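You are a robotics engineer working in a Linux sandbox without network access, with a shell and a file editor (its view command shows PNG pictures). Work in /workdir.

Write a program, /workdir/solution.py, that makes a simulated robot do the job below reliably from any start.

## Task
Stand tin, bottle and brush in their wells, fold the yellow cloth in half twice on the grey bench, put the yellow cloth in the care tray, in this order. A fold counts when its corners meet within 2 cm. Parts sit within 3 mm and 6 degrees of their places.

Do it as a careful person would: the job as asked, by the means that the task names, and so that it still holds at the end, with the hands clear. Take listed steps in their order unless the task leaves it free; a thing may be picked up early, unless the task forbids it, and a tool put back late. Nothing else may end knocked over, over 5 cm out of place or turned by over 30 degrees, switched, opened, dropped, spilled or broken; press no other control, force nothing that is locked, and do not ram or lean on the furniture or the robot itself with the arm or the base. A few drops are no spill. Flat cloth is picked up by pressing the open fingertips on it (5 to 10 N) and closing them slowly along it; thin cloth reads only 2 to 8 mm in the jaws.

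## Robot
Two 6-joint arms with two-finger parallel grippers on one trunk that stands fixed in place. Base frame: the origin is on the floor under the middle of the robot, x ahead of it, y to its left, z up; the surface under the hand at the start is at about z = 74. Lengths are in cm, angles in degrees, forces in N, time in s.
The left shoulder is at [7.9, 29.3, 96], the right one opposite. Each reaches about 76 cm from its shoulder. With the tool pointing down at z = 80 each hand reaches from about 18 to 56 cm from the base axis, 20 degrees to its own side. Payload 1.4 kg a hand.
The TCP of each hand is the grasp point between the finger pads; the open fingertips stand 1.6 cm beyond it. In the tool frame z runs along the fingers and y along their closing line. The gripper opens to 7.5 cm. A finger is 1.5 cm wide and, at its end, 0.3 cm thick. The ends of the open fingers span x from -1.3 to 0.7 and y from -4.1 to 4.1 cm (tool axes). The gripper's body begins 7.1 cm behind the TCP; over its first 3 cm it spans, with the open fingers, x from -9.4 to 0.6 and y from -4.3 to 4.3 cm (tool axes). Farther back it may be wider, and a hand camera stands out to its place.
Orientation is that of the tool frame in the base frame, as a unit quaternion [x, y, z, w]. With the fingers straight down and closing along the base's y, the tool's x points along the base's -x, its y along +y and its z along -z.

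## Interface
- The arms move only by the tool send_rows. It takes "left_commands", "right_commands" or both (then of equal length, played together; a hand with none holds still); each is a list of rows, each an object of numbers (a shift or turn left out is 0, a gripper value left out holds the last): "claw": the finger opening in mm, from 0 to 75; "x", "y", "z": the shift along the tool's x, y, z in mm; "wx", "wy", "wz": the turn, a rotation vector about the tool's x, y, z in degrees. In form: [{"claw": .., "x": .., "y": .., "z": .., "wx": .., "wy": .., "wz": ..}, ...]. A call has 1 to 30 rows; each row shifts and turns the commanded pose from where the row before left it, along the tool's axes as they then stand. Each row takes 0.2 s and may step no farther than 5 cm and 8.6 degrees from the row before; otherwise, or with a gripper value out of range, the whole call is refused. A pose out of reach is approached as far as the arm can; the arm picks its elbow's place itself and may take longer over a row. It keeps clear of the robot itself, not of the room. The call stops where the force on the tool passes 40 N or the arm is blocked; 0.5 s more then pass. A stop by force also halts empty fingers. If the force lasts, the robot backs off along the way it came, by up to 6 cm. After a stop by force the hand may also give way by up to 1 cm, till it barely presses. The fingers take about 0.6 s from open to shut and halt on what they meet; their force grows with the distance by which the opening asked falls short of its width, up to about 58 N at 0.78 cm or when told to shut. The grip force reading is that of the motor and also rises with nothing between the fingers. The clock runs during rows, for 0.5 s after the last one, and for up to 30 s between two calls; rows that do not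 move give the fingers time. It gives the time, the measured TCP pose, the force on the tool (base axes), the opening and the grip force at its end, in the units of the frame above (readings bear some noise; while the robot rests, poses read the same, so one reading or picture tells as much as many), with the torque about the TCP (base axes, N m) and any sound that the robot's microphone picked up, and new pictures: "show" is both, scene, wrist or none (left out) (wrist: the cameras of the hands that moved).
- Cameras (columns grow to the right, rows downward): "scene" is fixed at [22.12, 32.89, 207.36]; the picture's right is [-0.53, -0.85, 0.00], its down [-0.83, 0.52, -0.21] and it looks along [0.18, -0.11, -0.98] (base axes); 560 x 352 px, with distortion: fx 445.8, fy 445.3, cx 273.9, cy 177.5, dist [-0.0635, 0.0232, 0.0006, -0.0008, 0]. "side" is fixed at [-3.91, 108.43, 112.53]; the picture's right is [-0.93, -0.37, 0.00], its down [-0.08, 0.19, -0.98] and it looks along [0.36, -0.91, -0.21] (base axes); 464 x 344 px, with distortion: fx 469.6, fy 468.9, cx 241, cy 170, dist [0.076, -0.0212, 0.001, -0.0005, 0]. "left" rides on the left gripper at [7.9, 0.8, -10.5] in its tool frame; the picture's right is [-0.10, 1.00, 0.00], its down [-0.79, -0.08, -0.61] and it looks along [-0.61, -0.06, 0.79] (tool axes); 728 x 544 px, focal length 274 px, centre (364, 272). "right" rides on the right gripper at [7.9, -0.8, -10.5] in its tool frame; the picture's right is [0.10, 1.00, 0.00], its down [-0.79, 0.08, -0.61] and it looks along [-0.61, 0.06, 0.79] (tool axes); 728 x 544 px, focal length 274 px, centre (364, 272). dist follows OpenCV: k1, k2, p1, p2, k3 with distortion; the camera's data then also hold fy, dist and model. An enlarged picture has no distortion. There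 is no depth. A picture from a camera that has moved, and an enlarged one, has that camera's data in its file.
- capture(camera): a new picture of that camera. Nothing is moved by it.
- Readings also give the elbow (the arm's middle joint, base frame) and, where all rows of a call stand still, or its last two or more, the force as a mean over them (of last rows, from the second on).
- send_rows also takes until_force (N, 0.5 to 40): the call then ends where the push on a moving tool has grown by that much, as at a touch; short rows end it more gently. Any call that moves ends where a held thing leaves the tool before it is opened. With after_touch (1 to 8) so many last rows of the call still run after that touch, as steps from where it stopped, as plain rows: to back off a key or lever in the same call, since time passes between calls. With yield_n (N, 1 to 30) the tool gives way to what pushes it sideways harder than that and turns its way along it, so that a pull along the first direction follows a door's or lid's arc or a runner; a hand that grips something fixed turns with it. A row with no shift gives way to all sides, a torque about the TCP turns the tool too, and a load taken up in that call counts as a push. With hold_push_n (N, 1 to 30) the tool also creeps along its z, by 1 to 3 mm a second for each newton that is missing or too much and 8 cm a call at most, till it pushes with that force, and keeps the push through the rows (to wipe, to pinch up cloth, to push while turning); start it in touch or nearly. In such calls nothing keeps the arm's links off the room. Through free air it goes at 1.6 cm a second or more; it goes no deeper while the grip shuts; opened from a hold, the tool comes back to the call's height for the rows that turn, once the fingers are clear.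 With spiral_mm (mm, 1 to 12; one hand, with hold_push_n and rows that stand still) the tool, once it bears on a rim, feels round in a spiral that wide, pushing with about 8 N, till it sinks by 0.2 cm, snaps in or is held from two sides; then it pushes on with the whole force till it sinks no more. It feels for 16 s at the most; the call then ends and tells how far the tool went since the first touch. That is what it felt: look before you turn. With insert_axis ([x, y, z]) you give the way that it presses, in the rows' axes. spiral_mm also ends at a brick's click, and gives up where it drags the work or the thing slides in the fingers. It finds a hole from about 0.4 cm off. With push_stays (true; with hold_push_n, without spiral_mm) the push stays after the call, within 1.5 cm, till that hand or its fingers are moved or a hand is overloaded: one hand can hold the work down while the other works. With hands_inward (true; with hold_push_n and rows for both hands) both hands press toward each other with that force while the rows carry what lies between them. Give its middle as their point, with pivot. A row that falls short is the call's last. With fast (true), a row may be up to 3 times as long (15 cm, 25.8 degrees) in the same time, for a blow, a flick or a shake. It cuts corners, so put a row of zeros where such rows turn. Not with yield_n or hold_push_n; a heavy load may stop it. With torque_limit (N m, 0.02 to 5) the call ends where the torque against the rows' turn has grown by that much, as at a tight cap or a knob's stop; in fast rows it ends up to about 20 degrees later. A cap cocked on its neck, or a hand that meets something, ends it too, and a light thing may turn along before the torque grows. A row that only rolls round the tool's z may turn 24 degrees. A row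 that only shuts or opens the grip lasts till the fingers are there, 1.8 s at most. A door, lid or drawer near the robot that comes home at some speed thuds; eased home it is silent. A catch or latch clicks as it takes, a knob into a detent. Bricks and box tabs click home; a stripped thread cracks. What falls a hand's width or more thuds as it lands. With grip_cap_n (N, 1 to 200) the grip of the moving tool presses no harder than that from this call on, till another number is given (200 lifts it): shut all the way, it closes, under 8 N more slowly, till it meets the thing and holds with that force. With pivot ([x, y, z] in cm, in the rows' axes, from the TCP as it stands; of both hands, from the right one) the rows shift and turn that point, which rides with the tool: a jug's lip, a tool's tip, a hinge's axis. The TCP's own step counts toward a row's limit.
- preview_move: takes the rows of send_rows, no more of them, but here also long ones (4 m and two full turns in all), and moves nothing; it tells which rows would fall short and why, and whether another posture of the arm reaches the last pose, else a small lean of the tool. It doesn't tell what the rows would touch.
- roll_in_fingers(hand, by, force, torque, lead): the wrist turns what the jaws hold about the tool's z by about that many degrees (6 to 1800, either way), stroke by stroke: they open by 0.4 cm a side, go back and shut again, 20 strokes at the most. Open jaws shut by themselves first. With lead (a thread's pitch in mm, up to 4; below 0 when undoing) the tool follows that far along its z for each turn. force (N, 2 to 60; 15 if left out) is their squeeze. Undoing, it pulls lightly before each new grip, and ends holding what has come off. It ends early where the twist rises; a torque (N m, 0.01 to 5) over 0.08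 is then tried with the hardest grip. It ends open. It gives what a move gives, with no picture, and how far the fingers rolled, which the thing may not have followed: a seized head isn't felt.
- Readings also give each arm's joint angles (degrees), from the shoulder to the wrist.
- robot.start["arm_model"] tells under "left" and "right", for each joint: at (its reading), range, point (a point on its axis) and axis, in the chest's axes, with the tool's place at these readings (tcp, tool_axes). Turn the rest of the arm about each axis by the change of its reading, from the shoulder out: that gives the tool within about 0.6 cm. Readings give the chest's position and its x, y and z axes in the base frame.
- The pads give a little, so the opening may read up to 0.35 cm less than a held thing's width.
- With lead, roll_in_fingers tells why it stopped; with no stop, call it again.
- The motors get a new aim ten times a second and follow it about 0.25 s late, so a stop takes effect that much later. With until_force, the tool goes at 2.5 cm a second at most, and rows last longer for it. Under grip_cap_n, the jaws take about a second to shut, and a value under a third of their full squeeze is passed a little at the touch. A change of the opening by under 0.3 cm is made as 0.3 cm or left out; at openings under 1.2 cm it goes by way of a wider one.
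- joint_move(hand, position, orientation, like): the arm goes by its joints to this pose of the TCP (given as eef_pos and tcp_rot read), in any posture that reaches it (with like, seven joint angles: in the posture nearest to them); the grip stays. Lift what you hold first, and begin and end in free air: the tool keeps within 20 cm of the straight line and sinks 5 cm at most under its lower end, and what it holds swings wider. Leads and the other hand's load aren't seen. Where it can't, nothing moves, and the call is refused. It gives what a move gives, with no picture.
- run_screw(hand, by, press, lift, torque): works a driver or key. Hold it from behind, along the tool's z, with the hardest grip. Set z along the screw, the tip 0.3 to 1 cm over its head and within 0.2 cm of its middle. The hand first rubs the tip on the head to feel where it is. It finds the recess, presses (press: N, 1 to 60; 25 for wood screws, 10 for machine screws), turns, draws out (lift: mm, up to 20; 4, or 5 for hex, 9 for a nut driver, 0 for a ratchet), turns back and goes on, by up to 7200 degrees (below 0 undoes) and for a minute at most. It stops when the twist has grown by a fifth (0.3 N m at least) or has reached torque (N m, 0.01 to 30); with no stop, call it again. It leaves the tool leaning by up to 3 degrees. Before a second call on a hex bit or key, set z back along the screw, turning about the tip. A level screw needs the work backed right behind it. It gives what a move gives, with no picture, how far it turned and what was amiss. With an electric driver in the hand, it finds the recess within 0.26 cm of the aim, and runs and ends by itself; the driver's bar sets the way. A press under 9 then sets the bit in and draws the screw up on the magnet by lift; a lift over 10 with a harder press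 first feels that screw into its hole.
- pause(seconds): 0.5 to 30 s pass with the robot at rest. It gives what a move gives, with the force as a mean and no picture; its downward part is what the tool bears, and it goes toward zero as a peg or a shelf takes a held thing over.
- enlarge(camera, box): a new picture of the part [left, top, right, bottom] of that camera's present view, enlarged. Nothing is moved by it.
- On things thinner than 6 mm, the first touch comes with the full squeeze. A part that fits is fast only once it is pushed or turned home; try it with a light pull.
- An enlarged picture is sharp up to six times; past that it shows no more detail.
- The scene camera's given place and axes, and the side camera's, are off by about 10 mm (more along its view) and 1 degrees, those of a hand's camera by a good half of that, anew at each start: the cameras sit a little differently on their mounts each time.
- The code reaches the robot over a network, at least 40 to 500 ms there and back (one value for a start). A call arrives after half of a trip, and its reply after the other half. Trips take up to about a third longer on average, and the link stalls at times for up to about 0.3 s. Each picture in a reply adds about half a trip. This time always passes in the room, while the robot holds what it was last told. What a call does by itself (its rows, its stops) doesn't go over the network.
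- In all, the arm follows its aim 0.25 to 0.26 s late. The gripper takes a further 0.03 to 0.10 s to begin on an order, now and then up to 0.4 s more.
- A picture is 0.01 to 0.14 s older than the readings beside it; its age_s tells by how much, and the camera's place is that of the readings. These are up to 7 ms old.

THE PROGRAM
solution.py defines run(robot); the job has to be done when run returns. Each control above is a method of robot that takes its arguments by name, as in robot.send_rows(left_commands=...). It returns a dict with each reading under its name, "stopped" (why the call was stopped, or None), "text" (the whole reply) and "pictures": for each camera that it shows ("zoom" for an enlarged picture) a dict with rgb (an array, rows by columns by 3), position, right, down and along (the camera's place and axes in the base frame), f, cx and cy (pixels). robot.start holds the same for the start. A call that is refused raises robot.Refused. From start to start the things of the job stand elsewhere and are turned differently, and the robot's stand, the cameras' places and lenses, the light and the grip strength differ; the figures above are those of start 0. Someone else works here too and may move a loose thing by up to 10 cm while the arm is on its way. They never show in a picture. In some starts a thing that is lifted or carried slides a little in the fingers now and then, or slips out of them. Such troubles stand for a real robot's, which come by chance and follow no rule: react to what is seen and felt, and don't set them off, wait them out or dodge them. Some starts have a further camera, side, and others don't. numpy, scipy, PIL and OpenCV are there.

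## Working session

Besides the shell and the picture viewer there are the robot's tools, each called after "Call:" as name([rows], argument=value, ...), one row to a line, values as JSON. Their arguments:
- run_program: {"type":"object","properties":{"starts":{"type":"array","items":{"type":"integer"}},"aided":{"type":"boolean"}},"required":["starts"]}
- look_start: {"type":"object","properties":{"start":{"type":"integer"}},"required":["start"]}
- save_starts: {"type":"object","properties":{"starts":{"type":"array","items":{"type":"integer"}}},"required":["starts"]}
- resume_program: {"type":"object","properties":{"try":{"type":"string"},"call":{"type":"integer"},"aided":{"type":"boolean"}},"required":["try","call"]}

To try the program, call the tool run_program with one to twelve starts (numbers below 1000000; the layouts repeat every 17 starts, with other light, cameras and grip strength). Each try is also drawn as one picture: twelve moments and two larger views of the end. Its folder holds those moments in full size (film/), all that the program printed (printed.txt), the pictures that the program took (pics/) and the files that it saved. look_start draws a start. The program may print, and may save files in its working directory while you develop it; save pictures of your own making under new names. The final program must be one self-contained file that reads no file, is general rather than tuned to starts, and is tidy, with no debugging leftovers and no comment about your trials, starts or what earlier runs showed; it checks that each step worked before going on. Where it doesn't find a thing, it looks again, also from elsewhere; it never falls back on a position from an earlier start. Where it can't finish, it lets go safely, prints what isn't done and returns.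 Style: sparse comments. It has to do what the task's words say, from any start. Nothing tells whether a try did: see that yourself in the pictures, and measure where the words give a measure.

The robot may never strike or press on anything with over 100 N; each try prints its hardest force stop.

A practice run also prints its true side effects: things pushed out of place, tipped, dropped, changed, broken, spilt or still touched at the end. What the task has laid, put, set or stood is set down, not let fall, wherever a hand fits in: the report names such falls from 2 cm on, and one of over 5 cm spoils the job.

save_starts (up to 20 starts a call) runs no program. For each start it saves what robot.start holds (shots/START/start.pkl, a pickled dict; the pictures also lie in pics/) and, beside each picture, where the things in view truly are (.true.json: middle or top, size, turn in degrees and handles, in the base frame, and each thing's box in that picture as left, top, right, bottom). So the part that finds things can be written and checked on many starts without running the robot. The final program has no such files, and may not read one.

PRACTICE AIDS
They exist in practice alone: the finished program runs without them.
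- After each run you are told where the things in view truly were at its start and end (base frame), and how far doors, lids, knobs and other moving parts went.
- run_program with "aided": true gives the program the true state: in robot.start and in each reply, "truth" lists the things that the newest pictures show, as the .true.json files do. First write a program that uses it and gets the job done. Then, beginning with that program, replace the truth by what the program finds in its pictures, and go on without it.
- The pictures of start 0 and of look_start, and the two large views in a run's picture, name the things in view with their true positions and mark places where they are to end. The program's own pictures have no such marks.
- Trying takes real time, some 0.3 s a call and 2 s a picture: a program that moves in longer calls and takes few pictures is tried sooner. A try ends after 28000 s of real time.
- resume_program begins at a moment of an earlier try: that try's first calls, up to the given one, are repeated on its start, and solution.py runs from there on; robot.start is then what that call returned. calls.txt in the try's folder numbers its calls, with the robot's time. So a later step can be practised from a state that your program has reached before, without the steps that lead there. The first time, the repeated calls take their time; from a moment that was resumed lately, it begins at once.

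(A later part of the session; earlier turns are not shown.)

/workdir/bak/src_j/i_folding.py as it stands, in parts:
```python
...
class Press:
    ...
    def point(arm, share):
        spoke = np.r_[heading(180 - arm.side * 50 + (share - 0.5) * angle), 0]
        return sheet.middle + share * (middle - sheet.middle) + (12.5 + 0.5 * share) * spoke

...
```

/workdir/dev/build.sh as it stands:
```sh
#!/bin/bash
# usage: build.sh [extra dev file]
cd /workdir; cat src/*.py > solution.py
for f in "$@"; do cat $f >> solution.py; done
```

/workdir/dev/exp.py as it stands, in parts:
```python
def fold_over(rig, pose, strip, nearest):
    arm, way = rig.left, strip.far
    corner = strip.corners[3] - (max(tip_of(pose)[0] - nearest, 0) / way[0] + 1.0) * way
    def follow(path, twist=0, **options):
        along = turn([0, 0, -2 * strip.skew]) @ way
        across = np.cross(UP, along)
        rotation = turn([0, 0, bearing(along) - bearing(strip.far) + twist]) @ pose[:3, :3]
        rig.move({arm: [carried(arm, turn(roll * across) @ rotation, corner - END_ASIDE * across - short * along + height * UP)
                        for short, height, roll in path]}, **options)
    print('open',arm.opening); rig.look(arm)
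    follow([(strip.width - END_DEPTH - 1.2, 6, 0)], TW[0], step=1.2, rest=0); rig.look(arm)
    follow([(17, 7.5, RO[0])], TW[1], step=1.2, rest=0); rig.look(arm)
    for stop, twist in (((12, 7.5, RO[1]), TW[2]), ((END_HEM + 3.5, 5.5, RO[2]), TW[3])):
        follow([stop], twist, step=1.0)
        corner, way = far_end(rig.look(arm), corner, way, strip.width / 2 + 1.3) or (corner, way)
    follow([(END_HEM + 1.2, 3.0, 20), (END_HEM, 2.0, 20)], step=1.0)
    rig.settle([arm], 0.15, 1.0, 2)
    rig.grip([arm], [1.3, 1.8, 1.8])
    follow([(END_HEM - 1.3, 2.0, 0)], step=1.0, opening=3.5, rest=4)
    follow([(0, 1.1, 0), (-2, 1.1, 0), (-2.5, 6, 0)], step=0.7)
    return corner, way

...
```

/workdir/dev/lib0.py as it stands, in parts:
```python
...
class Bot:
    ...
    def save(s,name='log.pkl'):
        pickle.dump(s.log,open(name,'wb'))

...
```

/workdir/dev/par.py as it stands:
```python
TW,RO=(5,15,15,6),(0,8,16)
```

Call:
resume_program(try="runs/079_start145", call=272)

```text
start 145: the program ran to its end; ended at 434 s after 45 calls; force stops 0; side effects: none; picture: runs/080_start145/film.png
truly, at the start (base frame, cm): green wax tin middle [27.8, -16.7, 75.2], turned -108.0 degrees; wooden polishing brush middle [30.3, -30.4, 75.4], turned 147.0 degrees; leather cream bottle middle [28.3, -40.7, 77.4], turned -88.0 degrees; yellow cloth middle [46.8, 11.5, 74.1], its own corners [[34.3, 29.8, 74.1], [28.7, 0.1, 74.1], [58.5, -6.1, 74.1], [64.0, 23.6, 74.1]], 100% lying open; grey bench top [63.7, -14.7, 74.0], turned -90.0 degrees; care tray top [47.5, -22.0, 74.6], turned -90.0 degrees; wooden care tray middle [47.5, -29.2, 75.2], turned -90.0 degrees
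truly, at the end (base frame, cm): green wax tin middle [53.2, -39.7, 75.8], turned -148.0 degrees; wooden polishing brush middle [43.3, -36.8, 76.0], turned 90.0 degrees; leather cream bottle middle [43.4, -43.2, 78.0], turned -89.0 degrees; yellow cloth middle [38.7, 4.3, 74.6], its own corners [[42.4, 13.4, 74.2], [42.9, 5.8, 74.4], [43.0, 13.5, 74.4], [41.7, 13.1, 74.1]], 28% lying open; grey bench top [63.7, -14.7, 74.0], turned -90.0 degrees; care tray top [47.5, -22.0, 74.6], turned -90.0 degrees; wooden care tray middle [47.5, -29.2, 75.2], turned -90.0 degrees; rolled leather strap middle [45.0, 15.3, 48.1], turned -90.0 degrees
open 0.37
145 skew -0.0 way 15
```

```bash
ls /workdir/runs | tail -3
```

```text
079_start154
079_start155
080_start145
```

```bash
cd /workdir && cat > dev/vw.py <<'EOF'
import glob,sys
from PIL import Image
d=sorted(glob.glob('runs/*_start*'))[-1]
fs=sorted(glob.glob(d+'/pics/*_left.png'))[-6:]
W=Image.new('RGB',(3*640,2*560))
for c,f in enumerate(fs): W.paste(Image.open(f).convert('RGB').crop((190,20,590,370)).resize((640,560),Image.LANCZOS).point(lambda v:min(255,int(v*1.3))),(c%3*640,c//3*560))
W.save('t1.png')
EOF
python3 dev/vw.py
```

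```text
(no output)
```

View /workdir/t1.png

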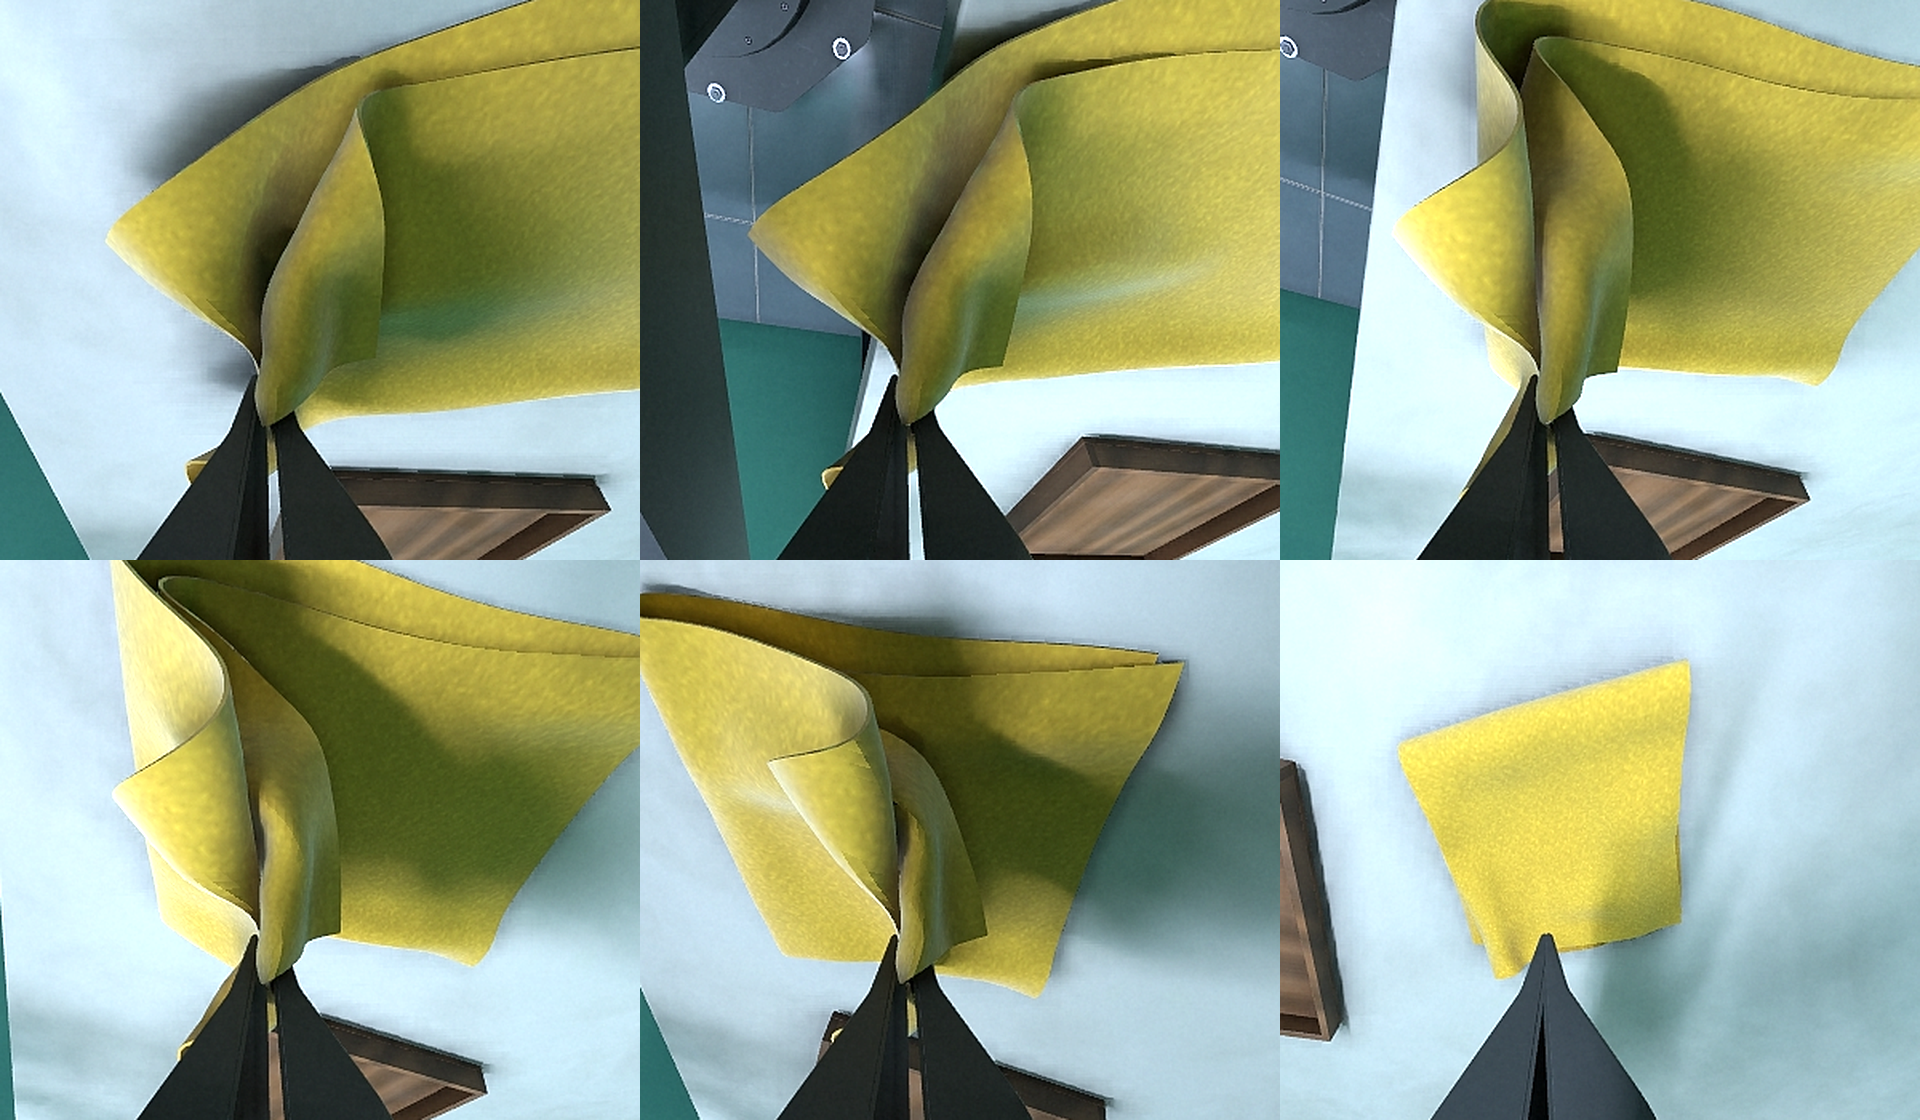

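```bash
cd /workdir && sed -i 's/rest=0); rig.look(arm)/rest=0)/' dev/exp.py && echo 'TW,RO=(5,5,5,2),(6,14,20); END_DEPTH,END_HEM=5.0,3.45' > dev/par.py && dev/build.sh dev/inj.py dev/exp.py dev/par.py; for d in runs/076_start* runs/075_start106; do echo $d $(grep -a "^TAKE_END" $d/dbg.txt | cut -c1-100 | tail -1) $(awk '/^TAKE_END/{print p} {p=$0}' $d/dbg.txt | tail -1 | cut -c1-200); done
```

```text
runs/076_start102 TAKE_END (True, 0.56, 'pinch', ([3.2, -7.6, 0.1], [4.0, -7.3, 0.2])) #160 enlarge t=281.1 real=2.1 {'camera': 'side', 'box': [238, 124, 348, 205]}
runs/076_start103 TAKE_END (True, 0.38, 'pinch', ([3.1, -7.6, -0.2], [3.7, -7.8, 0.0])) #146 enlarge t=185.5 real=1.3 {'camera': 'side', 'box': [250, 157, 356, 235]}
runs/076_start104 TAKE_END (True, 0.29, 'pinch', ([3.0, -7.8, -0.1], [4.0, -7.5, -0.1])) #170 enlarge t=310.3 real=3.6 {'camera': 'side', 'box': [256, 136, 370, 221]}
runs/076_start105 TAKE_END (True, 0.4, 'pinch', ([3.3, -7.7, -0.0], [3.8, -7.7, 0.2])) #165 enlarge t=275.8 real=2.9 {'camera': 'side', 'box': [253, 153, 369, 240]}
runs/076_start106 TAKE_END (True, 0.44, 'pinch', ([3.1, -8.6, -0.3], [4.1, -7.9, -0.3])) #172 enlarge t=255.1 real=2.5 {'camera': 'side', 'box': [255, 161, 361, 239]}
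runs/076_start107 TAKE_END (True, 0.51, 'pinch', ([2.9, -7.9, 0.2], [3.5, -7.6, 0.3])) #167 enlarge t=264.2 real=2.0 {'camera': 'side', 'box': [249, 139, 366, 226]}
runs/076_start108 TAKE_END (True, 0.43, 'pinch', ([3.0, -8.1, -0.3], [3.8, -7.6, -0.3])) #169 enlarge t=252.4 real=1.8 {'camera': 'side', 'box': [205, 174, 318, 257]}
runs/076_start109 TAKE_END (True, 0.42, 'pinch', ([3.2, -7.7, -0.1], [4.1, -7.4, 0.0])) #165 enlarge t=219.1 real=3.1 {'camera': 'side', 'box': [255, 131, 373, 219]}
runs/076_start110 TAKE_END (True, 0.4, 'pinch', ([3.6, -7.8, -0.3], [3.8, -7.6, -0.1])) #145 enlarge t=185.1 real=1.6 {'camera': 'side', 'box': [244, 137, 361, 223]}
runs/076_start111 TAKE_END (True, 0.42, 'pinch', ([3.1, -7.9, -0.1], [4.0, -7.4, -0.1])) #164 enlarge t=222.2 real=1.2 {'camera': 'side', 'box': [240, 152, 352, 235]}
runs/076_start112 TAKE_END (True, 0.58, 'pinch', ([3.3, -7.6, -0.0], [4.2, -7.2, -0.0])) #168 enlarge t=220.9 real=1.0 {'camera': 'side', 'box': [265, 121, 395, 218]}
runs/076_start113 TAKE_END (True, 0.4, 'pinch', ([3.6, -8.2, -0.3], [4.2, -8.0, -0.2])) #168 enlarge t=296.7 real=2.5 {'camera': 'side', 'box': [253, 153, 359, 232]}
runs/075_start106 TAKE_END (True, 0.34, 'pinch', ([3.2, -8.2, 0.2], [4.1, -7.7, 0.2])) #170 enlarge t=248.2 real=1.5 {'camera': 'side', 'box': [255, 160, 360, 238]}
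```

Call:
resume_program(try="runs/079_start145", call=272)

```text
start 145: the program ran to its end; ended at 442 s after 50 calls; force stops 0; side effects: none; picture: runs/081_start145/film.png
truly, at the start (base frame, cm): green wax tin middle [27.8, -16.7, 75.2], turned -108.0 degrees; wooden polishing brush middle [30.3, -30.4, 75.4], turned 147.0 degrees; leather cream bottle middle [28.3, -40.7, 77.4], turned -88.0 degrees; yellow cloth middle [46.8, 11.5, 74.1], its own corners [[34.3, 29.8, 74.1], [28.7, 0.1, 74.1], [58.5, -6.1, 74.1], [64.0, 23.6, 74.1]], 100% lying open; grey bench top [63.7, -14.7, 74.0], turned -90.0 degrees; care tray top [47.5, -22.0, 74.6], turned -90.0 degrees; wooden care tray middle [47.5, -29.2, 75.2], turned -90.0 degrees
truly, at the end (base frame, cm): green wax tin middle [53.2, -39.7, 75.8], turned -148.0 degrees; wooden polishing brush middle [43.3, -36.8, 76.0], turned 90.0 degrees; leather cream bottle middle [43.4, -43.2, 78.0], turned -89.0 degrees; yellow cloth middle [38.2, 4.2, 74.6], its own corners [[41.6, 13.1, 74.1], [43.0, 14.2, 74.7], [42.6, 13.5, 75.1], [40.8, 12.8, 74.1]], 29% lying open; grey bench top [63.7, -14.7, 74.0], turned -90.0 degrees; care tray top [47.5, -22.0, 74.6], turned -90.0 degrees; wooden care tray middle [47.5, -29.2, 75.2], turned -90.0 degrees; rolled leather strap middle [45.0, 15.3, 48.1], turned -90.0 degrees
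open 0.27
145 skew -0.2 way 16
```

```bash
cd /workdir && python3 dev/vw.py
```

```text
(no output)
```

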